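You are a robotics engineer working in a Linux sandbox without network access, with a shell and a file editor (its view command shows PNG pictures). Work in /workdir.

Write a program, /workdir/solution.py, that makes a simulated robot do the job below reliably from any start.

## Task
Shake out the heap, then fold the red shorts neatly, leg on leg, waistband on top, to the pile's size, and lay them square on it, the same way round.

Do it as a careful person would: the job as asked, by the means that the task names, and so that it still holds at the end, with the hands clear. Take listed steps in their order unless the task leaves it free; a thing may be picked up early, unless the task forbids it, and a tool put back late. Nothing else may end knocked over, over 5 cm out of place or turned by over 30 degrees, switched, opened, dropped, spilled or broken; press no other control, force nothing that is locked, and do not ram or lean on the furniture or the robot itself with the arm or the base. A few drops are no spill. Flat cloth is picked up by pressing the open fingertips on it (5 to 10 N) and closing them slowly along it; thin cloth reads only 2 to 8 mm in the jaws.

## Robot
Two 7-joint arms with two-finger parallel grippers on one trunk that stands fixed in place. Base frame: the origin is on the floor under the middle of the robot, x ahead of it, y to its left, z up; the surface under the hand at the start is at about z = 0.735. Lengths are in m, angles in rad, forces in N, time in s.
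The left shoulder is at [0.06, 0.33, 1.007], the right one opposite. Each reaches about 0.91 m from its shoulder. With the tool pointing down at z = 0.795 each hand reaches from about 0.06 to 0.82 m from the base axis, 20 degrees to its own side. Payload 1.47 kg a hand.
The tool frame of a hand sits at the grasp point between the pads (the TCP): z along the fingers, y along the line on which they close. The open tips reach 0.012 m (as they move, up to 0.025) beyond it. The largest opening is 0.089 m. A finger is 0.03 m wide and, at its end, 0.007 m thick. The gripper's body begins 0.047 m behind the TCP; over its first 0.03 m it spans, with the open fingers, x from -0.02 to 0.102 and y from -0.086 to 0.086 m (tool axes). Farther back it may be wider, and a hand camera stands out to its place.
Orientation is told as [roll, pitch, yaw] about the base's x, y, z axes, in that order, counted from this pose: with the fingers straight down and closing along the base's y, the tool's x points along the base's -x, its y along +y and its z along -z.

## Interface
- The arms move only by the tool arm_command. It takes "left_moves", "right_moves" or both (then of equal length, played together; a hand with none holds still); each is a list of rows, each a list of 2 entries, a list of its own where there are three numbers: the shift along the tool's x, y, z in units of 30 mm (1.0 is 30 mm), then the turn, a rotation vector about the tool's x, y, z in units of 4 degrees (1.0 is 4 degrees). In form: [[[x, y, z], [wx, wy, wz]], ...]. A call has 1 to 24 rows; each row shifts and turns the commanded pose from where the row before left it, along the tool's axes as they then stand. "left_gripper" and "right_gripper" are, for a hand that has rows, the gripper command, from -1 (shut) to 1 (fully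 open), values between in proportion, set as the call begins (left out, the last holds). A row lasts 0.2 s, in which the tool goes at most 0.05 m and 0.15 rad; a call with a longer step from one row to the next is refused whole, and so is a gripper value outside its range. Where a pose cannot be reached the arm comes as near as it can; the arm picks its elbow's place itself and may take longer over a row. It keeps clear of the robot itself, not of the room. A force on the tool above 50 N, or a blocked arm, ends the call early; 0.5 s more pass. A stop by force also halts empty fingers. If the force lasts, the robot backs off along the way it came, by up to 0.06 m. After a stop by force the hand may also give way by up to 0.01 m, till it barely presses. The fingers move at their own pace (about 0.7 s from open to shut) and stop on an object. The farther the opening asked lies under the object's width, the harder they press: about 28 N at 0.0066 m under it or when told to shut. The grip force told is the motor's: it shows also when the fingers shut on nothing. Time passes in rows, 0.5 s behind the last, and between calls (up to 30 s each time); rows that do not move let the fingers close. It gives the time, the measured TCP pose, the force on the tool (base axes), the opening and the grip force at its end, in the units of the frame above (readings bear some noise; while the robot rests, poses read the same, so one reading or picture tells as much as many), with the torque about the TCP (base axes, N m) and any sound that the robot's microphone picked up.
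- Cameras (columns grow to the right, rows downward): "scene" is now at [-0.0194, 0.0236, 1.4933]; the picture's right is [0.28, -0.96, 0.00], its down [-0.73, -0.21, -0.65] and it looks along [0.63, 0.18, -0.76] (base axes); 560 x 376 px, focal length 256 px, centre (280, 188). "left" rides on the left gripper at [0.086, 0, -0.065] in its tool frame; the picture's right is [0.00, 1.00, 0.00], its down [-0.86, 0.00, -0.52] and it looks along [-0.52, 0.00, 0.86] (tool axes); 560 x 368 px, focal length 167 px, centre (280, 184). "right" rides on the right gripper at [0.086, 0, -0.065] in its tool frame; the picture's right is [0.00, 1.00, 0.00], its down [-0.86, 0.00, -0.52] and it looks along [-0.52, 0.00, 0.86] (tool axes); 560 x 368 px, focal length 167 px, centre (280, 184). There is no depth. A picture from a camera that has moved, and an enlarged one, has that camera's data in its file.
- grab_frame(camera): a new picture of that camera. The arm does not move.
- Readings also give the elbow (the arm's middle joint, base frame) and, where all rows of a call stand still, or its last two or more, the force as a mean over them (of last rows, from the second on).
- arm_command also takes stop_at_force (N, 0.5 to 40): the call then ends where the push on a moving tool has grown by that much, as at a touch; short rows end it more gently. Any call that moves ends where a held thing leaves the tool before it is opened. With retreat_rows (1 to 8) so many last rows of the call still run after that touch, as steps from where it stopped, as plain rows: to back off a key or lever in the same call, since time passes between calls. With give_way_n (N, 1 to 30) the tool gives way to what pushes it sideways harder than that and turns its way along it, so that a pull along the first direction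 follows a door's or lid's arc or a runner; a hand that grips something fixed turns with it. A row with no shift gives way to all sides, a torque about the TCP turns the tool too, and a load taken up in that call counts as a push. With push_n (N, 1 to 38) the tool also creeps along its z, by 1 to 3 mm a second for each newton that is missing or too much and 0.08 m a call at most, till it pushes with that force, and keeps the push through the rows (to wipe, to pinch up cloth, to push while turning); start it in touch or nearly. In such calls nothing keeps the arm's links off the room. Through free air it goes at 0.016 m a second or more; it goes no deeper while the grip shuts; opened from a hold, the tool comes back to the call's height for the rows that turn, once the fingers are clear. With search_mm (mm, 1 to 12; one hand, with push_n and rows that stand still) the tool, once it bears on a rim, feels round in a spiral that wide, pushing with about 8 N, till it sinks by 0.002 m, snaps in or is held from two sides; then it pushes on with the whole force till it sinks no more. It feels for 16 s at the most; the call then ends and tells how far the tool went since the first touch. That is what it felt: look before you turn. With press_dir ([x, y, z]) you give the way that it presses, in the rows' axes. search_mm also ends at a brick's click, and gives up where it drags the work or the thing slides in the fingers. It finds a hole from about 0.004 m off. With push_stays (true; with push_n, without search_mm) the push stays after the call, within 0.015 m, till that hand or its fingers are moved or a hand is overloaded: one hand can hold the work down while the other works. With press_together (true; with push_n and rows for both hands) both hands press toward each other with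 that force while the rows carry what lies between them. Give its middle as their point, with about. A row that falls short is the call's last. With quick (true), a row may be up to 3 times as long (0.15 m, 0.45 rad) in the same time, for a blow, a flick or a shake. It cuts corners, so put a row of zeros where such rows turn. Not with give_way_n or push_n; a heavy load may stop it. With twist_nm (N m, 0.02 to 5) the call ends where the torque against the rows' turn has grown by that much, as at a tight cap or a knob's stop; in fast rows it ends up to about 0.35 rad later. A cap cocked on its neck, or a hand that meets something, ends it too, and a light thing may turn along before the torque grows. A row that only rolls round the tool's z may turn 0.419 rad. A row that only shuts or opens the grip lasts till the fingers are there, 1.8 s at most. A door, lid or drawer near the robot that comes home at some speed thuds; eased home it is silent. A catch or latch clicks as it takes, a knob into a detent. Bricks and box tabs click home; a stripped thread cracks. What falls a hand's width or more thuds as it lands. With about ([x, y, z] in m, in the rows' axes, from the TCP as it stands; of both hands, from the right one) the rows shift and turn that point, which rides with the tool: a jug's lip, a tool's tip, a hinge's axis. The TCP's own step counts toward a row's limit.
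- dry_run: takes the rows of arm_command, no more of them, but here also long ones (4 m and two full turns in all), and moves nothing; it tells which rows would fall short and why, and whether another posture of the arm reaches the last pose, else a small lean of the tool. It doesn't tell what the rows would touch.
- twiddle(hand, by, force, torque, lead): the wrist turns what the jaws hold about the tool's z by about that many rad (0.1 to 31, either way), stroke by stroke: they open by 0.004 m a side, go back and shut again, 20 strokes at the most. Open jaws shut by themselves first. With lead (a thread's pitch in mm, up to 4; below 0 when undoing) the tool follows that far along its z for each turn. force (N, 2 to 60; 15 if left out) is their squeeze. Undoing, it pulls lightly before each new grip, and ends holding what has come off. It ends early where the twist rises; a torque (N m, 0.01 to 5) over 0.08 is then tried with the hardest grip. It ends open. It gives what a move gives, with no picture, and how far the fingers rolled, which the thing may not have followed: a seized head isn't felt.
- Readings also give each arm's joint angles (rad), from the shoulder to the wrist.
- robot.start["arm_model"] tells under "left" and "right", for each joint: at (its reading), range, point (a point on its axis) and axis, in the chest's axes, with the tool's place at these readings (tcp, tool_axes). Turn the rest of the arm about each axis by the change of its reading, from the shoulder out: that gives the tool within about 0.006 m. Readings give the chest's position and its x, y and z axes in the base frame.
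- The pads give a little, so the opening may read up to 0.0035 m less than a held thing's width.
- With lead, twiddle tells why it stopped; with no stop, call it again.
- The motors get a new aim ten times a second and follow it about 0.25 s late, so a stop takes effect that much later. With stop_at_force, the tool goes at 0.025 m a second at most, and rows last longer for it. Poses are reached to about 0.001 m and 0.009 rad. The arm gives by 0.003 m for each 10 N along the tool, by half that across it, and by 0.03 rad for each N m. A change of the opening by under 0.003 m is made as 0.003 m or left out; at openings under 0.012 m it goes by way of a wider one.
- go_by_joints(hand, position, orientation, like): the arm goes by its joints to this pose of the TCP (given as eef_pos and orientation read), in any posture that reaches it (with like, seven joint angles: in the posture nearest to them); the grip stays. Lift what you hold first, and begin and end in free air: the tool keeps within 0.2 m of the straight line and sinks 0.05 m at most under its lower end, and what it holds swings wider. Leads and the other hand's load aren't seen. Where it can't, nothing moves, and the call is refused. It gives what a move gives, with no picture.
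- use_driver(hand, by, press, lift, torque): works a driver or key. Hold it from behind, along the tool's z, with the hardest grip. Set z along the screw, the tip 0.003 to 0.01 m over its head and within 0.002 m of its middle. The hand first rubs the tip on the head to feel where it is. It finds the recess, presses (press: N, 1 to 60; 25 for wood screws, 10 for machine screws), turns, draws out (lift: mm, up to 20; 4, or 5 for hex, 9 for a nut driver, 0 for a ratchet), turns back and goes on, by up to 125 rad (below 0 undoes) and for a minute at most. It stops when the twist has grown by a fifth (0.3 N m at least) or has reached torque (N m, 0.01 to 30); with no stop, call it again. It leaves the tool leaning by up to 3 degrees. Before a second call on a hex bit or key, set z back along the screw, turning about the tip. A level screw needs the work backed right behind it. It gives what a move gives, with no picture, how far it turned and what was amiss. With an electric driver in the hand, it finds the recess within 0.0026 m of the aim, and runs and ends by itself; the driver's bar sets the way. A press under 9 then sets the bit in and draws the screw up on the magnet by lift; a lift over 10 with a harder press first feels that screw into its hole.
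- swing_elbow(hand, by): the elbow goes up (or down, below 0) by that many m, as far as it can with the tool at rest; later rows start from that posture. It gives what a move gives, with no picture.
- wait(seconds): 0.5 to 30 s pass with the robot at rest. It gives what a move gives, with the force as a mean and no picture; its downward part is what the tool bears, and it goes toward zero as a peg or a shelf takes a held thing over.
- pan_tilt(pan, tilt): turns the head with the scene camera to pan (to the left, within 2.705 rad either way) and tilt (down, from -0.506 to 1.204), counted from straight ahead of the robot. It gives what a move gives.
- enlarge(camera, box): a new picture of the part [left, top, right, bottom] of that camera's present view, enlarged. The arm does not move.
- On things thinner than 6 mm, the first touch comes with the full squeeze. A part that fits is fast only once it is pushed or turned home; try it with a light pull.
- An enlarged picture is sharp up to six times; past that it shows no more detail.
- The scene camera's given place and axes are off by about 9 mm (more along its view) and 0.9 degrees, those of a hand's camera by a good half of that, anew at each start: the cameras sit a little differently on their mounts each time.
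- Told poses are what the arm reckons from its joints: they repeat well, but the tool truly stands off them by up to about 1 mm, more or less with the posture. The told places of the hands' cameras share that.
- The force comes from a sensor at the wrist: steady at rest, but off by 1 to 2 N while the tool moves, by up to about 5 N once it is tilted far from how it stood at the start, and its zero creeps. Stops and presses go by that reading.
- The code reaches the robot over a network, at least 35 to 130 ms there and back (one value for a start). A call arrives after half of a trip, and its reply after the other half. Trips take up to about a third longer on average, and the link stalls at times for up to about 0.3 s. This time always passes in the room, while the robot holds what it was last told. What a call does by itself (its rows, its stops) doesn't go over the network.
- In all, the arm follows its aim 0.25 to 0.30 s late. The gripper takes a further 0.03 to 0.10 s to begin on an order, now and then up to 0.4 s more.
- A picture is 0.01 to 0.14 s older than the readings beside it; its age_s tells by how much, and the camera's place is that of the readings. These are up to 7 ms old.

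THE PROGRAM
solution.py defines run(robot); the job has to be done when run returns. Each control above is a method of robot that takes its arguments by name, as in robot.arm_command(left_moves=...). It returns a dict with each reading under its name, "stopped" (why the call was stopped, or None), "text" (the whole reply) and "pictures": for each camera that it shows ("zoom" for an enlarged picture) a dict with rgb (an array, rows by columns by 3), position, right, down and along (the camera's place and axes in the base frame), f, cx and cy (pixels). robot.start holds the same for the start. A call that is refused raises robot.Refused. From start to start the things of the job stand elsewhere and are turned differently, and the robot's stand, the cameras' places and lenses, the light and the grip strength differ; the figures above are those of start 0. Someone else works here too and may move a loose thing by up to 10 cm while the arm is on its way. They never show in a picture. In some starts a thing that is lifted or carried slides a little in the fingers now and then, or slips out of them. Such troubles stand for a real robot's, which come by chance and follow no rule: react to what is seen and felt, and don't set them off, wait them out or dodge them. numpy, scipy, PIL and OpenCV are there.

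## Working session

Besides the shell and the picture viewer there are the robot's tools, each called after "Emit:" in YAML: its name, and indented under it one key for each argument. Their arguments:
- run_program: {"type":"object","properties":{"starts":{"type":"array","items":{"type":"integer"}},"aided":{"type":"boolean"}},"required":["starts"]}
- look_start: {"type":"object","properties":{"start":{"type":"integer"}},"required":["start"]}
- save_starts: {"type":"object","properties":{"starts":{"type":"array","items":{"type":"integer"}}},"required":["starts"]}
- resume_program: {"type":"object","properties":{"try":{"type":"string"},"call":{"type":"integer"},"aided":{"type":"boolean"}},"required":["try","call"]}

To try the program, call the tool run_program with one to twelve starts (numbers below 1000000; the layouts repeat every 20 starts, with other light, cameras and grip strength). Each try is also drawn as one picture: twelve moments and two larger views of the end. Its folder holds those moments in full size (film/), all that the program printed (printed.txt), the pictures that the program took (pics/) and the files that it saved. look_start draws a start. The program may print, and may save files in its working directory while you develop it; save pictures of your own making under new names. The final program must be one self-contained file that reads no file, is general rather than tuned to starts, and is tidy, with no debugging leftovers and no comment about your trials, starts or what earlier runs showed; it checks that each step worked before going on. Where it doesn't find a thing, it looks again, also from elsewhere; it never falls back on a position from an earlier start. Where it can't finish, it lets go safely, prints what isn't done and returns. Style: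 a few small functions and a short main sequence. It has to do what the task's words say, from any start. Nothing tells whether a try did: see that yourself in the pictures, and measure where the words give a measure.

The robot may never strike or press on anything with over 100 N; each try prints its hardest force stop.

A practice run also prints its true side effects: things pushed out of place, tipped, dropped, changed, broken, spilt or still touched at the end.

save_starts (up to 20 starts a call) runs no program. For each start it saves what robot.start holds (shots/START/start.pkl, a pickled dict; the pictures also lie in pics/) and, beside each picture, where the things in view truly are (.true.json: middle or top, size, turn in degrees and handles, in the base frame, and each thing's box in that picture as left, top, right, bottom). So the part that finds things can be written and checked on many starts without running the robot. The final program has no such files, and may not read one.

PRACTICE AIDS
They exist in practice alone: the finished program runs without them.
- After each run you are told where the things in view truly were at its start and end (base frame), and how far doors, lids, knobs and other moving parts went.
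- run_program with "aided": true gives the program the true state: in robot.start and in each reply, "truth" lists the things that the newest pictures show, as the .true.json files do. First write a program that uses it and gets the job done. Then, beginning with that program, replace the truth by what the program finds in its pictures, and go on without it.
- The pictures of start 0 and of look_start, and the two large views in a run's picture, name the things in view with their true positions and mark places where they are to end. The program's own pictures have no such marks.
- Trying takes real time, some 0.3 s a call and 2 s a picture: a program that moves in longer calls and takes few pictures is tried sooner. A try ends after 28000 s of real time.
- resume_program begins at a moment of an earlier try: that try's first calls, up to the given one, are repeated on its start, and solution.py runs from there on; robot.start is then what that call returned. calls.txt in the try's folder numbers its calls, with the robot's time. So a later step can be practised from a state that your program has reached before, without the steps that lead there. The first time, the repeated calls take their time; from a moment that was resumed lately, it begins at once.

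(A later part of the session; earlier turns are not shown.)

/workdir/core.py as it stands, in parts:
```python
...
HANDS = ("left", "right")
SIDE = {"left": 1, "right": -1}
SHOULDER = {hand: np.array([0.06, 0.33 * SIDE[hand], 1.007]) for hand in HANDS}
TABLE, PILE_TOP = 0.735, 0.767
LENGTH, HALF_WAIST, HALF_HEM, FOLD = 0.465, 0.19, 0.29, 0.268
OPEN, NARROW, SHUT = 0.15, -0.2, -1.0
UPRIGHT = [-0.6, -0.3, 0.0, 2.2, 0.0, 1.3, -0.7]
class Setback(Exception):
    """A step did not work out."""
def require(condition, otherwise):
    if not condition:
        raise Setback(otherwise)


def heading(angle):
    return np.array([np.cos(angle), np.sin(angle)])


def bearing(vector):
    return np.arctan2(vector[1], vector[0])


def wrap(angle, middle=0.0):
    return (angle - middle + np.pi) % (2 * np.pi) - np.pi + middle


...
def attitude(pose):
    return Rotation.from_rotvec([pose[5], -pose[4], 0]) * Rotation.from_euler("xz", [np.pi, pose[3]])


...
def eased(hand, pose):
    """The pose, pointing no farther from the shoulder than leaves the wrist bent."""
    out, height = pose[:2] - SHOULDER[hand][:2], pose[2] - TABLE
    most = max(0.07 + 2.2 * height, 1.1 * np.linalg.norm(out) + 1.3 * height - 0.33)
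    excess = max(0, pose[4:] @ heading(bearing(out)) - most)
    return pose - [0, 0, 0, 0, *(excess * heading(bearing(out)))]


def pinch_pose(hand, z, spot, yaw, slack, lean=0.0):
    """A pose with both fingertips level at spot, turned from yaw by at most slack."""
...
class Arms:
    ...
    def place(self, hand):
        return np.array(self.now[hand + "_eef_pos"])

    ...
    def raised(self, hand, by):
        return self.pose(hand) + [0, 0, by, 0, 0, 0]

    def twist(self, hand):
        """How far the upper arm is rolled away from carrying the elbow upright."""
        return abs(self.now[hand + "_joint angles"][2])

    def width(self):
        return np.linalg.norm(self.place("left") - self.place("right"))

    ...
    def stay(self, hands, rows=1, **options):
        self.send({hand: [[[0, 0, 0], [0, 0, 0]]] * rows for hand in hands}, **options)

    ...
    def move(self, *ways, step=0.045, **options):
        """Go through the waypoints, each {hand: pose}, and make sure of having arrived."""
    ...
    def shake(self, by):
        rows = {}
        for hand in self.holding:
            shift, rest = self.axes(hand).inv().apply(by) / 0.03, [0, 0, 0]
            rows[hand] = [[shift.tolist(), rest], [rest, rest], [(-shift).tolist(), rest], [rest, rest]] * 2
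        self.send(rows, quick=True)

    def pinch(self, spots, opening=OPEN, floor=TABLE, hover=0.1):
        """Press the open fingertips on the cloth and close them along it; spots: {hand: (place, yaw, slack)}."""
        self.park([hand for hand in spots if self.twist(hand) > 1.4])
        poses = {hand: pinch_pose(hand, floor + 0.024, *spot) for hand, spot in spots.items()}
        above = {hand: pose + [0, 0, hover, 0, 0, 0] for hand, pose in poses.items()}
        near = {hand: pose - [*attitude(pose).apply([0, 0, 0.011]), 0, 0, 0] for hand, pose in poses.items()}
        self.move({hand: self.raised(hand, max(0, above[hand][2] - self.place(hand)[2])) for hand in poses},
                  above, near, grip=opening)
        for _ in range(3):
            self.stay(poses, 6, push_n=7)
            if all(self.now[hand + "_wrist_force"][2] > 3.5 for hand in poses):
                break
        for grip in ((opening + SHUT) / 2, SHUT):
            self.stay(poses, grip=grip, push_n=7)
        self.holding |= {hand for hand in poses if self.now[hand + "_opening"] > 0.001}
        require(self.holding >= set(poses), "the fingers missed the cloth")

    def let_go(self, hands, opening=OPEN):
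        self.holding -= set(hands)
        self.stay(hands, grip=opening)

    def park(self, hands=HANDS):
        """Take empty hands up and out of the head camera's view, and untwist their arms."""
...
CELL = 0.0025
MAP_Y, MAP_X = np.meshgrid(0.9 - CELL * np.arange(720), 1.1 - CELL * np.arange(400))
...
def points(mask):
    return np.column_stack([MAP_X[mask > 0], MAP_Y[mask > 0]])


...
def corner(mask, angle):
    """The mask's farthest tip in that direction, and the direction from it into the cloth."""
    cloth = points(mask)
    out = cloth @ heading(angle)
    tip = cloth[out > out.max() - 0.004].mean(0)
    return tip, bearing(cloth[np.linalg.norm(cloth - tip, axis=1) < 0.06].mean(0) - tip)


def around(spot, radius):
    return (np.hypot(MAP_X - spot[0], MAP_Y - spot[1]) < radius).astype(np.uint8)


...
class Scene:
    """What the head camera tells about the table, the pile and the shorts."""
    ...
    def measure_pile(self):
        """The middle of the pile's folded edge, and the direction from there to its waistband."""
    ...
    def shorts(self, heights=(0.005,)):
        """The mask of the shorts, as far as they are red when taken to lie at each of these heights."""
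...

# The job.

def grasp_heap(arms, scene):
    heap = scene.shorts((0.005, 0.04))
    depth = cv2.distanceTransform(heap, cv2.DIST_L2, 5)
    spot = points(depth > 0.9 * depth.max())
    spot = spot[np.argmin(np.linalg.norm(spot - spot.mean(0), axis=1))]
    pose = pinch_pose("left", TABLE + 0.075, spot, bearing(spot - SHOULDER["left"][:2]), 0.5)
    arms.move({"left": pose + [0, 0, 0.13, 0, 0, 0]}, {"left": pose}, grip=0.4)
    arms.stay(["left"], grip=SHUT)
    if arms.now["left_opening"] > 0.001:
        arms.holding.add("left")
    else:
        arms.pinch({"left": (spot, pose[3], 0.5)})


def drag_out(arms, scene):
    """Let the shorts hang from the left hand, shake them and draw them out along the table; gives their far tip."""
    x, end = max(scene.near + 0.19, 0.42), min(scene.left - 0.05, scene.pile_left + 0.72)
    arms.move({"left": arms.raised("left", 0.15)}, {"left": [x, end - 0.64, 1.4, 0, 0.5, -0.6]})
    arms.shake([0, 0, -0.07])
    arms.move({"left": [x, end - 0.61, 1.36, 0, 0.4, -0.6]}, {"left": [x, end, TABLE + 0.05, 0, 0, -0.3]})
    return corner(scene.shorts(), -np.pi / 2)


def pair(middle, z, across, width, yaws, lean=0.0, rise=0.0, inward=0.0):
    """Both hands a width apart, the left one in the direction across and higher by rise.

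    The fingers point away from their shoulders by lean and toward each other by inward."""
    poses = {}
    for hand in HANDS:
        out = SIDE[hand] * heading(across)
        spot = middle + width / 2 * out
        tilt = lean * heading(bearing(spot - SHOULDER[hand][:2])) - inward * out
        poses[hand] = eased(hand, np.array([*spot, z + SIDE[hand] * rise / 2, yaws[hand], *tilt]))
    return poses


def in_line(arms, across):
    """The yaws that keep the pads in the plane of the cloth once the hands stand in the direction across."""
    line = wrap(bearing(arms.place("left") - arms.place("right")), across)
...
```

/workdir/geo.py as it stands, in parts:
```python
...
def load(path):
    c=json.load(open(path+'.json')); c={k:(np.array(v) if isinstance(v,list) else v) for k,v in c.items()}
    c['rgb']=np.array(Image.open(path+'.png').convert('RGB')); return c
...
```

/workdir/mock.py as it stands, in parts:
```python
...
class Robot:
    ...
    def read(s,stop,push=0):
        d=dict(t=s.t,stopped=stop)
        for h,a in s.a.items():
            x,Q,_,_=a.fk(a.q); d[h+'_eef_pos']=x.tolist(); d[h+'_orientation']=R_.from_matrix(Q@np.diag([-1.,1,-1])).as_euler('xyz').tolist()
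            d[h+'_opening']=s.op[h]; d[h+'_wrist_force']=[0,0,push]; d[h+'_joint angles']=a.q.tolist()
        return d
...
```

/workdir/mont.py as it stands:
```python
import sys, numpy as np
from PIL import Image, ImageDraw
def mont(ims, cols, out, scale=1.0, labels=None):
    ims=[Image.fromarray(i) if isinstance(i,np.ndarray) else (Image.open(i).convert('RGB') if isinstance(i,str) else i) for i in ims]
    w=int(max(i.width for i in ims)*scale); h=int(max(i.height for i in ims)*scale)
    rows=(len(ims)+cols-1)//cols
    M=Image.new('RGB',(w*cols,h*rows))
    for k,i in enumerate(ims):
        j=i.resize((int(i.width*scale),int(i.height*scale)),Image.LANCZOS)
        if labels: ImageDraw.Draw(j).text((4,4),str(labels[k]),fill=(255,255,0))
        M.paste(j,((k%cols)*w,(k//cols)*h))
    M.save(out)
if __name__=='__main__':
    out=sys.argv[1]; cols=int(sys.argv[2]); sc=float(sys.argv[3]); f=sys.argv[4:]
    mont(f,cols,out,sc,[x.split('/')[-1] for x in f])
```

View /workdir/view/a.png

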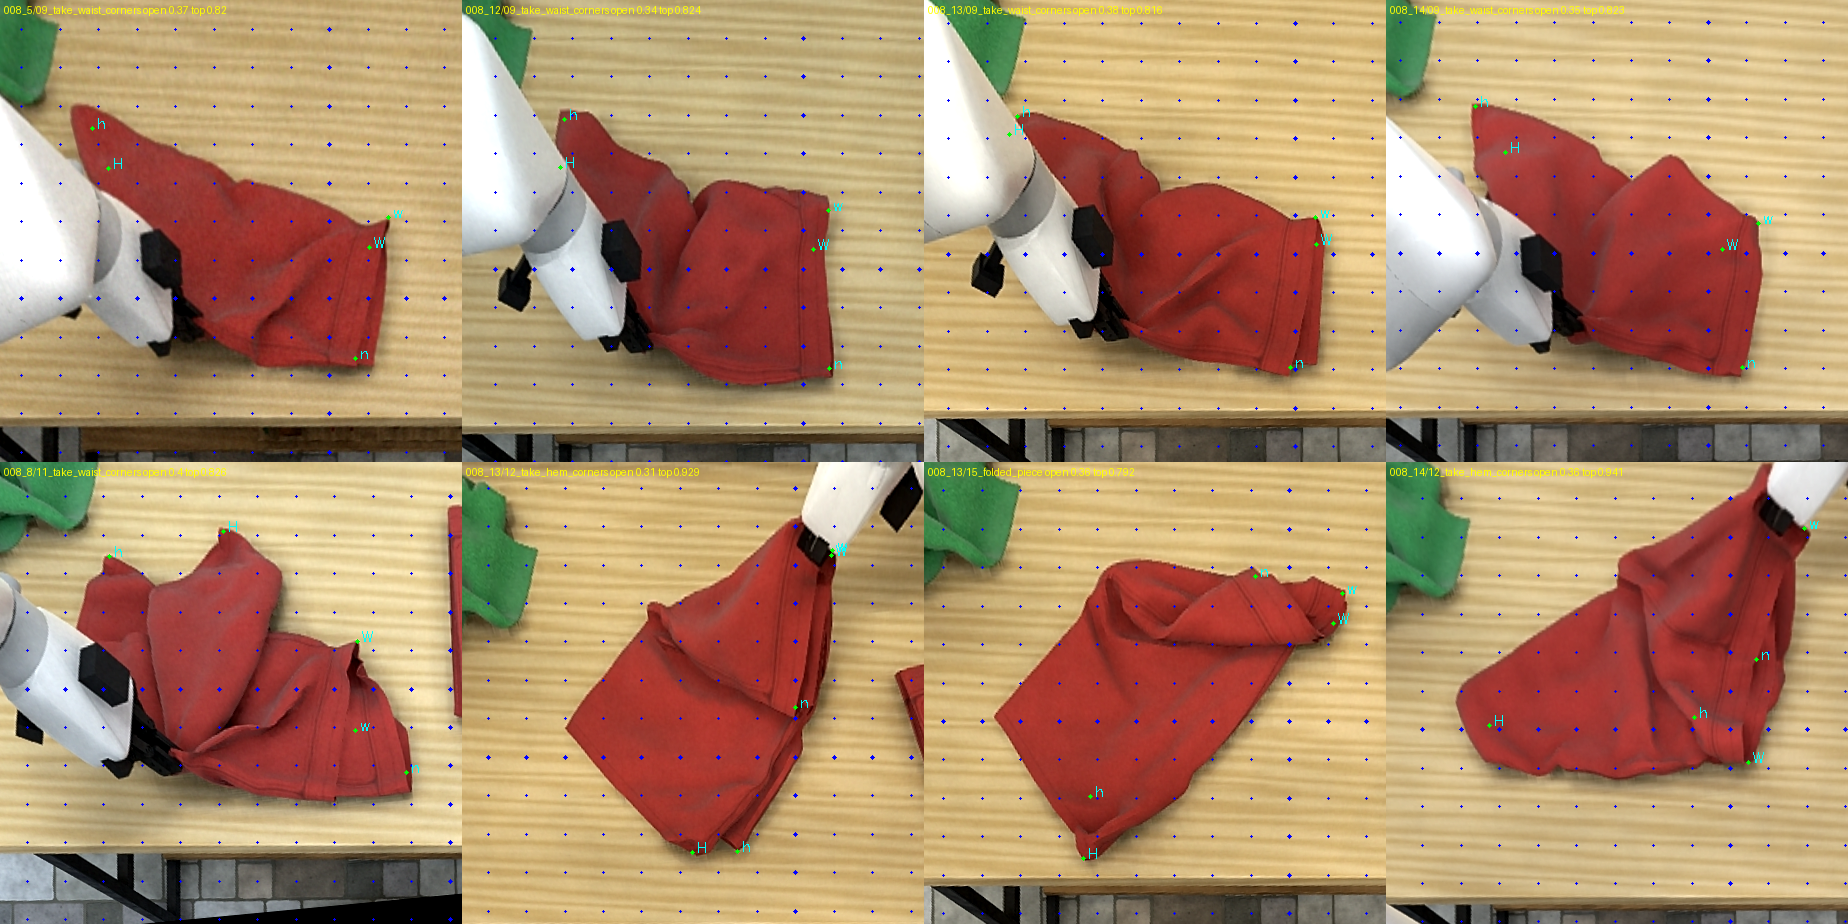

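```bash
cd /workdir && python3 - <<'E'
import pickle,numpy as np,cv2,geo,glob
from mont import mont
ims=[]
for s in (5,12,13):
    d=pickle.load(open(f'runs/008_start{s}/look01_pile.pkl','rb'))
    P=[t for t in d['truth'] if 'folded' in t['name']]
    c=P[0]['centre']; res=0.0008; box=(c[0]-0.23,c[0]+0.23,c[1]-0.23,c[1]+0.23)
    o=geo.top(d['cam'],*box,res,z=0.765,grid=0.05); o=np.clip((o.astype(float)-15)*1.5,0,255).astype(np.uint8)
    for p in P[:1]:
        a=np.radians(p['yaw']); R=np.array([[np.cos(a),-np.sin(a)],[np.sin(a),np.cos(a)]])
        q=np.array([[1,1],[1,-1],[-1,-1],[-1,1]])*np.array(p['size'][:2])/2@R.T+p['centre'][:2]
        cv2.polylines(o,[np.array([[(box[3]-y)/res,(box[1]-x)/res] for x,y in q]).astype(np.int32)],True,(0,255,0),1)
    k=d['scene']['pile_corner']; cv2.circle(o,(int((box[3]-k[1])/res),int((box[1]-k[0])/res)),3,(255,255,0),-1)
    ims.append(o)
mont(ims,3,'view/a.png',1.0,['5','12','13'])
E
cat shots/5/pics/*scene*.true.json | head -c 2500
```

```text
{"time_s": 0.0, "things": [{"name": "red football shorts", "centre": [0.581, 0.069, 0.768], "corners": [[0.462, 0.044, 0.736], [0.58, -0.067, 0.744], [0.701, 0.007, 0.745], [0.618, 0.191, 0.736]], "top_z": 0.855, "own_corners": [[0.53, 0.079, 0.736], [0.535, -0.039, 0.736], [0.644, -0.053, 0.739], [0.671, 0.097, 0.738]], "lies_open": 0.18, "neck": [0.6, -0.008, 0.736], "box": [229, 167, 292, 216]}, {"name": "folded red shorts", "centre": [0.607, -0.381, 0.759], "size": [0.317, 0.278, 0.016], "yaw": -93.0, "tilt": 0, "foot_top_z": [0.751, 0.767], "box": [327, 157, 411, 210]}, {"name": "folded red shorts", "centre": [0.599, -0.379, 0.743], "size": [0.317, 0.278, 0.016], "yaw": -95.0, "tilt": 0, "foot_top_z": [0.732, 0.753], "box": [326, 158, 405, 212]}]}
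```

View /workdir/view/a.png

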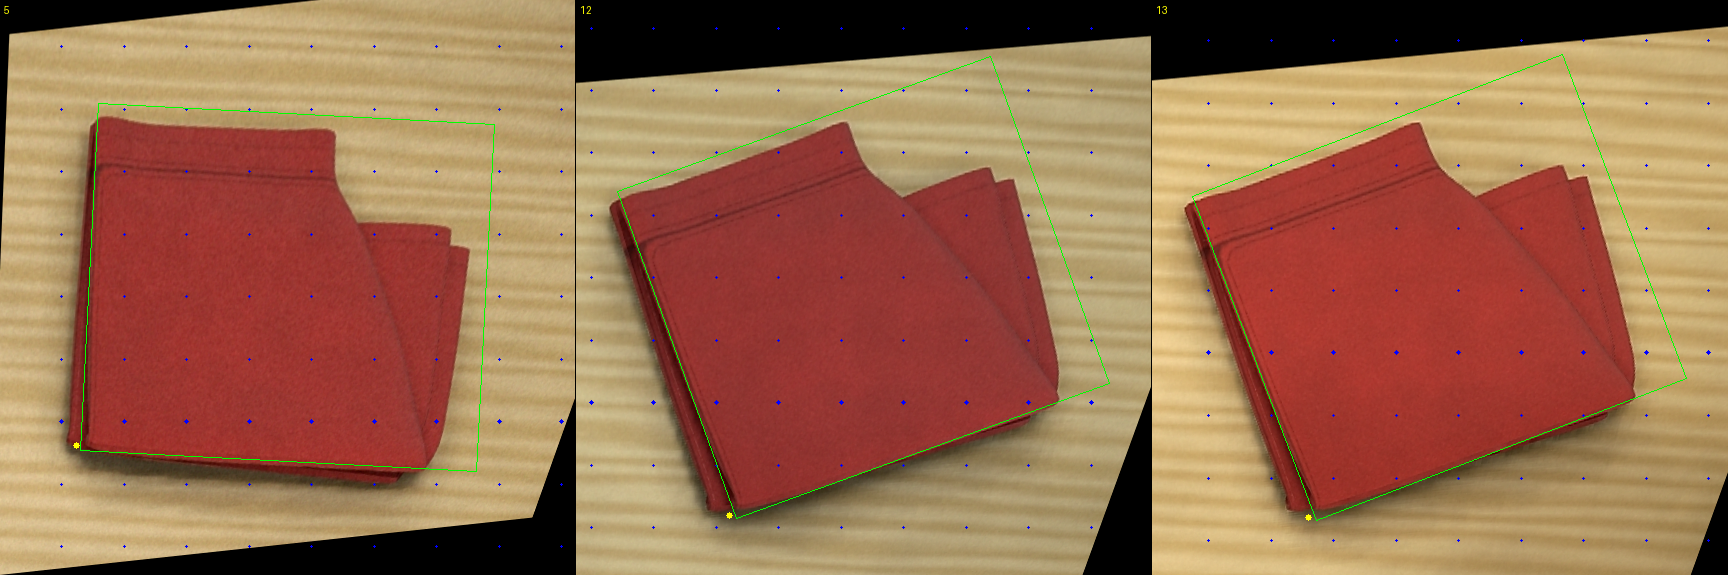

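```bash
cd /workdir && cp solution.py solution_008.py && cp core.py core_008.py && cat > solution.py <<'E'
import time, os
def run(robot):
    print('begin', time.time(), sorted(robot.start.keys()), robot.start.get('t'), os.getcwd(), os.path.exists('/workdir/core.py'))
    robot.wait(seconds=3)
    print('end', time.time())
E
python3 - <<'E'
import pickle,numpy as np
L=pickle.load(open('/workdir/layouts.pkl','rb'))
for k in range(20):
    l=L[k]; print(k, round(l['x0'],3), round(l['y1'],3), np.round(l['C'],3), round(np.degrees(l['A'])))
S=pickle.load(open('/workdir/shots/0/start.pkl','rb')); print(S['arm_model']['left']['range'])
E
```

```text
0 0.332 0.692 [ 0.667 -0.266] 11
1 0.275 0.6 [ 0.579 -0.278] 7
2 0.222 0.735 [ 0.451 -0.158] 4
3 0.3 0.592 [ 0.543 -0.327] -20
4 0.265 0.562 [ 0.609 -0.428] -9
5 0.328 0.6 [ 0.607 -0.381] -3
6 0.33 0.735 [ 0.581 -0.174] 16
7 0.205 0.565 [ 0.463 -0.397] -9
8 0.28 0.71 [ 0.591 -0.164] 4
9 0.3 0.698 [ 0.498 -0.283] -2
10 0.338 0.59 [ 0.664 -0.326] -7
11 0.29 0.652 [ 0.62 -0.32] -21
12 0.302 0.588 [ 0.592 -0.368] 20
13 0.295 0.612 [ 0.552 -0.335] 21
14 0.272 0.595 [ 0.626 -0.384] 2
15 0.282 0.62 [ 0.621 -0.307] -9
16 0.292 0.732 [ 0.552 -0.176] -2
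17 0.332 0.705 [ 0.63  -0.277] 16
18 0.28 0.642 [ 0.621 -0.339] 5
19 0.285 0.65 [ 0.614 -0.271] 2
[[-3.05433, 3.05433], [-2.02458, 2.05949], [-3.05433, 3.05433], [-0.05236, 3.15905], [-3.05433, 3.05433], [-1.65806, 3.10669], [-3.05433, 3.05433]]
```

Emit:
resume_program:
  try: "008_start5"
  call: 3
  aided: true

```text
start 5: the program ran to its end; ended at 11 s after 1 calls; force stops 0; side effects: none; picture: runs/009_start5/film.png
truly, at the start (base frame, m): red football shorts middle [0.581, 0.069, 0.768], its own corners (two of the hem, then the upper outer ends) [[0.53, 0.079, 0.736], [0.535, -0.039, 0.736], [0.644, -0.053, 0.739], [0.671, 0.097, 0.738]], the middle of its top edge [0.6, -0.008, 0.736], 18% lying open; folded red shorts middle [0.607, -0.381, 0.759], turned -93.0 degrees; folded red shorts middle [0.599, -0.379, 0.743], turned -95.0 degrees
truly, at the end (base frame, m): red football shorts middle [0.581, 0.069, 0.768], its own corners (two of the hem, then the upper outer ends) [[0.53, 0.079, 0.736], [0.535, -0.039, 0.736], [0.644, -0.053, 0.739], [0.671, 0.097, 0.738]], the middle of its top edge [0.6, -0.008, 0.736], 18% lying open; folded red shorts middle [0.607, -0.381, 0.759], turned -93.0 degrees; folded red shorts middle [0.599, -0.379, 0.743], turned -95.0 degrees; towel middle [0.847, 0.468, 0.753], its own corners [[0.885, 0.507, 0.736], [0.928, 0.399, 0.736], [0.867, 0.354, 0.736], [0.774, 0.529, 0.736]], 30% lying open
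begin 1798421405.217403 ['arm_model', 'chest axes', 'chest position', 'head pan, tilt', "left joints allow a turn about the tool's z of", 'left_eef_pos', 'left_elbow', 'left_grip_force', 'left_joint angles', 'left_opening', 'left_orientation', 'left_torque', 'left_wrist_force', 'pictures', "right joints allow a turn about the tool's z of", 'right_eef_pos', 'right_elbow', 'right_grip_force', 'right_joint angles', 'right_opening', 'right_orientation', 'right_torque', 'right_wrist_force', 'stopped', 't', 'text', 'truth'] 7.0 /workdir/runs/009_start5 True
end 1798421409.7958372
```

Emit:
resume_program:
  try: "008_start12"
  call: 3
  aided: true

```text
start 12: the program ran to its end; ended at 11 s after 1 calls; force stops 0; side effects: none; picture: runs/010_start12/film.png
truly, at the start (base frame, m): red football shorts middle [0.529, 0.051, 0.768], its own corners (two of the hem, then the upper outer ends) [[0.58, 0.042, 0.736], [0.575, 0.159, 0.736], [0.466, 0.173, 0.739], [0.439, 0.024, 0.738]], the middle of its top edge [0.51, 0.128, 0.736], 18% lying open; folded red shorts middle [0.592, -0.368, 0.759], turned -70.0 degrees; folded red shorts middle [0.58, -0.358, 0.743], turned -73.0 degrees
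truly, at the end (base frame, m): red football shorts middle [0.529, 0.051, 0.768], its own corners (two of the hem, then the upper outer ends) [[0.58, 0.042, 0.736], [0.575, 0.159, 0.736], [0.466, 0.173, 0.739], [0.439, 0.024, 0.738]], the middle of its top edge [0.51, 0.128, 0.736], 18% lying open; towel middle [0.797, 0.468, 0.753], its own corners [[0.835, 0.507, 0.736], [0.878, 0.399, 0.736], [0.817, 0.354, 0.736], [0.724, 0.529, 0.736]], 30% lying open; folded red shorts middle [0.592, -0.368, 0.759], turned -70.0 degrees; folded red shorts middle [0.58, -0.358, 0.743], turned -73.0 degrees
begin 1798421473.6511438 ['arm_model', 'chest axes', 'chest position', 'head pan, tilt', "left joints allow a turn about the tool's z of", 'left_eef_pos', 'left_elbow', 'left_grip_force', 'left_joint angles', 'left_opening', 'left_orientation', 'left_torque', 'left_wrist_force', 'pictures', "right joints allow a turn about the tool's z of", 'right_eef_pos', 'right_elbow', 'right_grip_force', 'right_joint angles', 'right_opening', 'right_orientation', 'right_torque', 'right_wrist_force', 'stopped', 't', 'text', 'truth'] 7.1 /workdir/runs/010_start12 True
end 1798421479.622479
```

```bash
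cd /workdir && sed -n 330,362p core.py && python3 - <<'E'
import re
s=open('core.py').read()
head=s[:s.index('# The job.')]
head=head.replace('OPEN, NARROW, SHUT = 0.15, -0.2, -1.0','WIDE, OPEN, NARROW, SHUT = 1.0, 0.3, -0.3, -1.0')
old=head[head.index('    def pinch(self, spots'):head.index('    def let_go(self')]
new='''    def gather(self, spots, opening, closing, floor=TABLE, hover=0.1, force=7):
        """Press the open fingertips on the cloth and close them along it; spots: {hand: (place, yaw, slack)}."""
        self.park([hand for hand in spots if self.twist(hand) > 1.4])
        poses = {hand: pinch_pose(hand, floor + 0.024, *spot) for hand, spot in spots.items()}
        above = {hand: pose + [0, 0, hover, 0, 0, 0] for hand, pose in poses.items()}
        near = {hand: pose - [*attitude(pose).apply([0, 0, 0.011]), 0, 0, 0] for hand, pose in poses.items()}
        self.move({hand: self.raised(hand, max(0, above[hand][2] - self.place(hand)[2])) for hand in poses},
                  above, near, grip=opening)
        for _ in range(3):
            self.stay(poses, 6, push_n=force)
            if all(self.now[hand + "_wrist_force"][2] > force / 2 for hand in poses):
                break
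        for grip in np.linspace(opening, closing, 1 + int(np.ceil((opening - closing) / 0.7)))[1:]:
            self.stay(poses, grip=grip, push_n=force)

    def pinch(self, spots, opening=OPEN, **options):
        self.gather(spots, opening, SHUT, **options)
        self.holding |= {hand for hand in spots if self.now[hand + "_opening"] > 0.001}
        require(self.holding >= set(spots), "the fingers missed the cloth")

'''
head=head.replace(old,new)
job='''# The job.

def grasp_heap(arms, scene):
    heap = scene.shorts((0.005, 0.04))
    depth = cv2.distanceTransform(heap, cv2.DIST_L2, 5)
    spot = points(depth > 0.9 * depth.max())
    spot = spot[np.argmin(np.linalg.norm(spot - spot.mean(0), axis=1))]
    pose = pinch_pose("left", TABLE + 0.075, spot, bearing(spot - SHOULDER["left"][:2]), 0.5)
    arms.move({"left": pose + [0, 0, 0.13, 0, 0, 0]}, {"left": pose}, grip=0.4)
    arms.stay(["left"], grip=SHUT)
    if arms.now["left_opening"] > 0.001:
        arms.holding.add("left")
    else:
        arms.pinch({"left": (spot, pose[3], 0.5)})


def drag_out(arms, scene):
    """Let the shorts hang from the left hand, shake them and draw them out along the table; gives their far tip."""
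    x, end = max(scene.near + 0.19, 0.42), min(scene.left - 0.05, scene.pile_left + 0.72)
    arms.move({"left": arms.raised("left", 0.15)}, {"left": [x, end - 0.64, 1.4, 0, 0.5, -0.6]})
    arms.shake([0, 0, -0.07])
    arms.move({"left": [x, end - 0.61, 1.36, 0, 0.4, -0.6]}, {"left": [x, end, TABLE + 0.05, 0, 0, -0.3]})
    return corner(scene.shorts(), -np.pi / 2)


def pair(middle, z, width, yaws, across=np.pi / 2, lean=0.0, inward=0.0):
    """Both hands a width apart, the left one in the direction across.

    The fingers point ahead by lean and toward each other by inward."""
    poses = {}
    for hand in HANDS:
        out = SIDE[hand] * heading(across)
        tilt = lean * heading(across - np.pi / 2) - inward * out
        poses[hand] = eased(hand, np.array([*(middle + width / 2 * out), z, yaws[hand], *tilt]))
    return poses


def shake_taut(arms, force):
    """Draw the held edge taut and shake the shorts; gives the hands' distance."""
    arms.move({hand: arms.pose(hand) + [0, 0.16 * SIDE[hand], 0, 0, 0, 0] for hand in HANDS}, stop_at_force=force)
    require(arms.now["stopped"], "the cloth does not come taut")
    width = arms.width()
    arms.shake([0, 0, -0.07])
    return width


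def spread(arms, scene):
    """Shake the shorts between both hands and lay them out toward the robot; gives their mask."""
    yaws, by_waist = arms.yaws(), arms.width() < 0.4
    arms.move({hand: arms.raised(hand, 0.1) for hand in HANDS},
              pair([scene.near + 0.29, scene.lane], TABLE + 0.53, max(arms.width() - 0.015, 0.16), yaws, lean=0.9, inward=0.5))
    width = shake_taut(arms, V["taut"] if by_waist else 4)
    if width < 0.42:
        end, z = max(scene.near + 0.05, 0.3), TABLE + 0.04
    elif width > 0.545:
        end, z, width = 0.28, TABLE + 0.055, max(0.55, width - V["narrow"])
    else:
        return None
    arms.move(pair([min(scene.near + 0.52, 0.79), scene.lane - 0.02], TABLE + 0.48, width, yaws, lean=1.0, inward=0.5),
              pair([end, scene.lane], z, width, yaws, inward=0.5))
    return scene.shorts()


def reachable(hand, spot):
    return np.linalg.norm(spot - SHOULDER[hand][:2]) < 0.83


def centre_seam(arms, cloth):
    """Both ends of the centre seam, if the shorts lie open with their waistband between the hands."""
    middle = arms.middle()
    band, gap = points(cloth & around(middle, 0.07)), points(around(middle + [0.31, 0], 0.09) > cloth)
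    if arms.width() > 0.42 or cloth.sum() * CELL ** 2 < 0.14 or min(len(band), len(gap)) < 100:
        return None
    waist = np.array([np.percentile(band[:, 0], 1), middle[1]])
    crotch = gap[gap[:, 0] < gap[:, 0].min() + 0.008].mean(0)
    return (waist, crotch) if abs(crotch - waist - [0.27, 0]).max() < 0.04 else None


def pinch_far_corners(arms, cloth):
    """Change over to the two far corners, if there are two."""
    tips = {hand: corner(cloth, 0.6 * SIDE[hand])[0] for hand in HANDS}
    edge = tips["left"] - tips["right"]
    if min(tip[0] for tip in tips.values()) < arms.middle()[0] + 0.34 or np.linalg.norm(edge) < 0.26:
        return False
    arms.let_go(HANDS)
    across = bearing(edge)
    arms.pinch({hand: (tips[hand] + 0.018 * heading(across + np.pi / 2) - SIDE[hand] * 0.014 * heading(across),
                       across - np.pi * (hand == "left"), 1.2) for hand in HANDS})
    return True


def shake_out(arms, scene):
    """Regrasp trailing tips until the shorts lie open, held by the waistband; gives their mask and centre seam."""
    if not arms.holding:
        grasp_heap(arms, scene)
    for lay in range(14):
        if "right" not in arms.holding:
            tip, inward = drag_out(arms, scene)
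            hand = "right" if lay and np.linalg.norm(tip - arms.place("left")[:2]) > 0.56 else "left"
        else:
            cloth = spread(arms, scene)
            if cloth is None:
                arms.let_go(["right"])
                arms.park(["right"])
                continue
            seam = centre_seam(arms, cloth)
            if seam:
                return cloth, *seam
            if pinch_far_corners(arms, cloth):
                continue
            tip, inward = corner(cloth, 0)
            hand = min(HANDS, key=lambda hand: abs(arms.place(hand)[1] - tip[1]))
            deep = tip[0] - arms.place(hand)[0] > 0.36
            if not deep or not reachable(hand, tip) or arms.width() < 0.5:
                arms.let_go(HANDS)
                arms.park(["right"])
                if deep and hand == "right":
                    tip, inward = corner(scene.shorts(), -2.0)
                hand = "left"
        if hand in arms.holding:
            arms.let_go([hand])
        arms.pinch({hand: (tip + 0.018 * heading(inward), wrap(2 * inward + np.pi) / 2, 1.57)})
    raise Setback("the shorts stay tangled")


def leg_gap(cloth, crotch, seam):
    """The middle and the width of the gap between the legs, from the crotch to a little short of the hems."""
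    ahead, left = heading(seam), heading(seam + np.pi / 2)
    along, across = (points(cloth) - crotch) @ ahead, (points(cloth) - crotch) @ left
    middle, stations = 0.0, []
    for station in np.arange(0.01, 0.22, 0.005):
        row = np.sort(across[(abs(along - station) < 0.003) & (abs(across - middle) < 0.085)])
        if len(row) < 2 or row[0] > middle - 0.02 or row[-1] < middle + 0.02:
            break
        widths, middles = np.diff(row), (row[1:] + row[:-1]) / 2
        best = np.argmax(widths * (abs(middles - middle) < 0.02 + widths / 2))
        middle = middles[best] if widths[best] > 0.01 else middle
        stations.append((crotch + station * ahead + middle * left, widths[best]))
    require(len(stations) > 24, "the legs do not lie side by side")
    return stations[:-V["short"]]


def pinch_inner_hems(arms, scene, cloth, crotch, seam):
    """Draw the legs together with the left hand, step by step, until it can pinch both hems at once."""
    arms.let_go(["left"])
    for _ in range(4):
        gap = leg_gap(cloth, crotch, seam)
        if gap[-1][1] < 0.05:
            arms.pinch({"left": (gap[-1][0], seam, 0.15)}, min(WIDE, OPEN + gap[-1][1] / 0.045))
            return
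        spot, width = [station for station in gap if station[1] < 0.05][-1]
        arms.gather({"left": (spot, seam, 0.15)}, WIDE, WIDE - 0.055 / 0.045)
        arms.move({"left": arms.raised("left", 0.04)}, {"left": arms.raised("left", 0.15) + [*(gap[-1][0] - spot), 0, 0, 0, 0]})
        cloth = scene.shorts()
    raise Setback("the legs do not come together")


def lift_and_turn(arms, middle, z, across, **stance):
    """Lift the shorts by both hands and carry them, without slack, until the hands stand in the direction across."""
    start, width, yaws = bearing(arms.place("left") - arms.place("right")), arms.width() - 0.004, arms.yaws()
    ways = [{hand: arms.raised(hand, 0.06) for hand in HANDS}]
    for share in np.linspace(0, 1, 4):
        turn = share * (across - start)
        ways.append(pair(arms.middle() + share * (middle - arms.middle()), z - 0.12 * (1 - share) ** 2, width,
                         {hand: yaw + turn for hand, yaw in yaws.items()}, start + turn, **stance))
    arms.move(*ways, step=0.04)


def release(arms, onward):
    """Open the fingers a little and stroke the held fold down."""
    arms.let_go(HANDS, NARROW)
    arms.move({hand: arms.pose(hand) + [*(0.035 * heading(onward)), 0.008, 0, 0, 0] for hand in HANDS},
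              {hand: arms.pose(hand) + [*(0.05 * heading(onward)), 0.05, 0, 0, 0] for hand in HANDS})
    arms.park()


def fold_leg_on_leg(arms, scene, cloth, waist, crotch):
    """Lift the shorts along their middle, so that the halves fall together, and lay them down, waistband to the right."""
    seam = bearing(crotch - waist)
    pinch_inner_hems(arms, scene, cloth, crotch, seam)
    arms.let_go(["right"])
    arms.pinch({"right": (waist + V["waist"] * heading(seam), seam, 0.15)}, hover=0.05)
    y = scene.pile_left + 0.07 + arms.width() / 2
    lift_and_turn(arms, [0.42, y], TABLE + 0.39, np.pi / 2, inward=0.15)
    width, yaws = shake_taut(arms, 4), arms.yaws()
    arms.move(pair([0.26, y], TABLE + 0.32, width, yaws, lean=-0.5, inward=0.15),
              pair([min(0.66, scene.near + 0.42), y], TABLE + 0.036, width, yaws, inward=0.1))
    release(arms, 0)


def folded_piece(scene):
    """The shorts folded leg on leg: their points, and the direction along their folded edge to the waistband."""
    cloth = points(scene.shorts((0.003, 0.015)))
    stations = cloth[:, 1].min() + np.arange(0.05, 0.25, 0.01)
    edge = [cloth[abs(cloth[:, 1] - y) < 0.004, 0].max(initial=0) for y in stations]
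    return cloth, -np.pi / 2 - np.arctan(np.polyfit(stations, edge, 1)[0])


def fold_onto_pile(arms, scene):
    """Pick the shorts up along the crosswise fold and draw them onto the pile, waistband on top."""
    cloth, angle = folded_piece(scene)
    ahead, left = heading(angle), heading(angle + np.pi / 2)
    require(0.42 < np.ptp(cloth @ ahead) < 0.52 and 0.22 < np.ptp(cloth @ left) < 0.35, "the shorts do not lie leg on leg")
    scene.measure_pile()
    fold = np.percentile(cloth @ ahead, 99) - FOLD
    edge = cloth[abs(cloth @ ahead - fold) < 0.01] @ left
    options = dict(opening=V["cross"], floor=TABLE + 0.004, hover=0.06, force=9)
    arms.pinch({"left": (fold * ahead + (edge.max() - 0.02) * left, angle + np.pi / 2, 0.2, -0.2)}, **options)
    arms.pinch({"right": (fold * ahead + (edge.min() + V["side"]) * left, angle + np.pi / 2, 0.2, 0.4)}, **options)
    final, width = scene.pile_angle, arms.width() - 0.004
    goal = scene.pile_corner - (0.024 + width / 2) * heading(final + np.pi / 2) + 0.025 * heading(final)
    over = goal + 0.27 * heading(final)
    out = over + width / 2 * heading(final + np.pi / 2) - SHOULDER["left"][:2]
    over -= max(0, np.linalg.norm(out) - 0.875) * heading(bearing(out))
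    lift_and_turn(arms, (arms.middle() + over) / 2, PILE_TOP + 0.32, final + np.pi / 2, lean=0.4, inward=0.25)
    yaws, across = arms.yaws(), final + np.pi / 2
    arms.shake([0, 0, -0.04])
    arms.move(pair(over, PILE_TOP + 0.31, width, yaws, across, 0.7, 0.1))
    arms.stay(HANDS, 3)
    arms.move(pair(over, PILE_TOP + 0.28, width, yaws, across, 0.7, 0.1),
              pair(goal + 0.03 * heading(final), PILE_TOP + 0.07, width, yaws, across, 0.45, 0.1),
              pair(goal, PILE_TOP + 0.042, width, yaws, across, 0.45, 0.1), step=0.03)
    release(arms, final + np.pi)
    scene.measure_pile()


def recover(arms, scene):
    """Leave the shorts in the left hand, or else on the free part of the table."""
    if arms.holding == {"right"}:
        arms.park(["left"])
        x, y = scene.near + 0.25, scene.pile_left + 0.22
        arms.move({"right": arms.raised("right", max(0, 1.0 - arms.place("right")[2]))}, {"right": [x, y, 1.35, 0, 0, 0]},
                  {"right": [x, y, TABLE + 0.15, 0, 0, 0]})
    arms.let_go(["right"])
    arms.park([hand for hand in HANDS if hand not in arms.holding])


def run(robot):
    arms = Arms(robot)
    scene = Scene(robot, arms)
    for attempt in range(ATTEMPTS):
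        try:
            if attempt:
                recover(arms, scene)
            fold_leg_on_leg(arms, scene, *shake_out(arms, scene))
            fold_onto_pile(arms, scene)
            return
        except Setback as setback:
            print("Starting over:", setback)


ATTEMPTS = 6
V = dict(taut=6, narrow=0.12, short=5, waist=0.028, cross=1.0, side=0.035)
'''
head=head.replace('''    def width(self):
''','''    def yaws(self):
        return {hand: self.pose(hand)[3] for hand in HANDS}

    def middle(self):
        return (self.place("left") + self.place("right"))[:2] / 2

    def width(self):
''')
open('core.py','w').write(head+job)
E
cat > t_gap.py <<'E'
import pickle,sys,glob,numpy as np,core as C
class A(C.Arms):
    def __init__(s,now): s.now=now
for f in [x for a in sys.argv[1:] for x in sorted(glob.glob(a))]:
    d=pickle.load(open(f,'rb'))
    if d['mask'] is None: continue
    m=np.unpackbits(d['mask']).reshape(C.MAP_X.shape); a=A(d['now'])
    if a.width()>0.42: continue
    s=C.centre_seam(a,m); print(f[5:], 'area',round(m.sum()*C.CELL**2,3), None if s is None else (np.round(s[0]-a.middle(),3),np.round(s[1]-s[0],3)))
    if s:
        try: g=C.leg_gap(m,s[1],C.bearing(s[1]-s[0])); print('    ',len(g),np.round(g[-1][0]-s[0],3),[round(w*100,1) for _,w in g[::3]])
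        except C.Setback as e: print('   ',e)
E
python3 t_gap.py 'runs/008*/look*spread.pkl'
```

```text
            np.zeros(6), loss="soft_l1").x

    def survey(self):
        """Find the table, the pile as the right one of the two red things on it, and the free lane beside it."""
        top = from_above(corrected(self.robot.grab_frame(camera="scene")["pictures"]["scene"], self.error), TABLE)
        free = table_top(top)
        outline = cv2.convexHull(points(free).astype(np.float32))[:, 0]
        self.table, self.near, self.left = filled(outline), outline[:, 0].min(), outline[:, 1].max()
        things = patches(red(top) & self.table, 0.01)[:2]
        require(len(things) == 2, "the heap and the pile are not both in view")
        self.pile = min(things, key=lambda thing: points(thing)[:, 1].mean())
        self.pile_left = points(self.pile)[:, 1].max()
        taken = (free == 0) & (abs(MAP_X - self.near - 0.44) < 0.08) & (MAP_Y > self.pile_left + 0.35)
        self.lane = (self.pile_left + MAP_Y[taken].min()) / 2
        self.measure_pile()

    def view(self, low, high):
        pixels = project(self.camera, [[x, y, TABLE] for x in (low[0], high[0]) for y in (low[1], high[1])])
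        return self.zoom(pixels.min(0), pixels.max(0))

    def measure_pile(self):
        """The middle of the pile's folded edge, and the direction from there to its waistband."""
        pile = points(self.pile)
        picture = self.view(pile.min(0) - 0.05, pile.max(0) + 0.05)
        found = patches(red(from_above(picture, TABLE + 0.005)) & red(from_above(picture, PILE_TOP)), 0.02)
        footprint = points(max(found, key=lambda part: (part & self.pile).sum()))
        self.pile_angle = np.radians((cv2.minAreaRect(footprint.astype(np.float32))[2] + 45) % 90 - 45 + 2.3)
        ahead, left = heading(self.pile_angle), heading(self.pile_angle + np.pi / 2)
        self.pile_corner = (footprint @ ahead).min() * ahead + (footprint @ left).max() * left

    def shorts(self, heights=(0.005,)):
        """The mask of the shorts, as far as they are red when taken to lie at each of these heights."""
        picture = self.view([self.near - 0.02, self.pile_left - 0.1], [self.near + 0.62, self.left])
008_start0/look09_spread.pkl area 0.166 (array([-0.002,  0.   ]), array([ 0.305, -0.024]))
    the legs do not lie side by side
008_start1/look13_spread.pkl area 0.182 (array([-0.003,  0.   ]), array([ 0.26 , -0.013]))
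     32 [ 0.425 -0.007] [np.float64(3.0), np.float64(4.0), np.float64(4.8), np.float64(5.3), np.float64(6.0), np.float64(6.5), np.float64(7.2), np.float64(7.8), np.float64(8.7), np.float64(9.2), np.float64(10.0)]
008_start12/look07_spread.pkl area 0.172 (array([-0.007,  0.   ]), array([ 0.29 , -0.009]))
     24 [ 0.414 -0.021] [np.float64(4.7), np.float64(5.2), np.float64(6.0), np.float64(6.7), np.float64(7.0), np.float64(7.2), np.float64(7.5), np.float64(7.8)]
008_start13/look07_spread.pkl area 0.184 (array([0.001, 0.   ]), array([ 0.28 , -0.006]))
     26 [ 0.415 -0.009] [np.float64(3.7), np.float64(4.7), np.float64(5.3), np.float64(6.0), np.float64(6.5), np.float64(6.7), np.float64(7.0), np.float64(7.2), np.float64(7.5)]
008_start14/look07_spread.pkl area 0.178 (array([-0.006,  0.   ]), array([ 0.272, -0.011]))
     29 [ 0.422 -0.021] [np.float64(3.7), np.float64(4.0), np.float64(4.7), np.float64(5.0), np.float64(5.7), np.float64(6.0), np.float64(6.2), np.float64(6.5), np.float64(7.0), np.float64(7.3)]
008_start2/look09_spread.pkl area 0.13 None
008_start5/look07_spread.pkl area 0.186 (array([0.006, 0.   ]), array([ 0.257, -0.016]))
     30 [ 0.412 -0.025] [np.float64(3.0), np.float64(4.3), np.float64(4.7), np.float64(5.3), np.float64(6.0), np.float64(6.5), np.float64(7.3), np.float64(8.0), np.float64(8.7), np.float64(9.2)]
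008_start6/look09_spread.pkl area 0.132 None
008_start8/look09_spread.pkl area 0.153 (array([-0.002,  0.   ]), array([ 0.285, -0.015]))
     25 [ 0.416 -0.003] [np.float64(4.7), np.float64(5.2), np.float64(5.5), np.float64(6.5), np.float64(7.5), np.float64(7.5), np.float64(7.5), np.float64(7.7), np.float64(9.0)]
```

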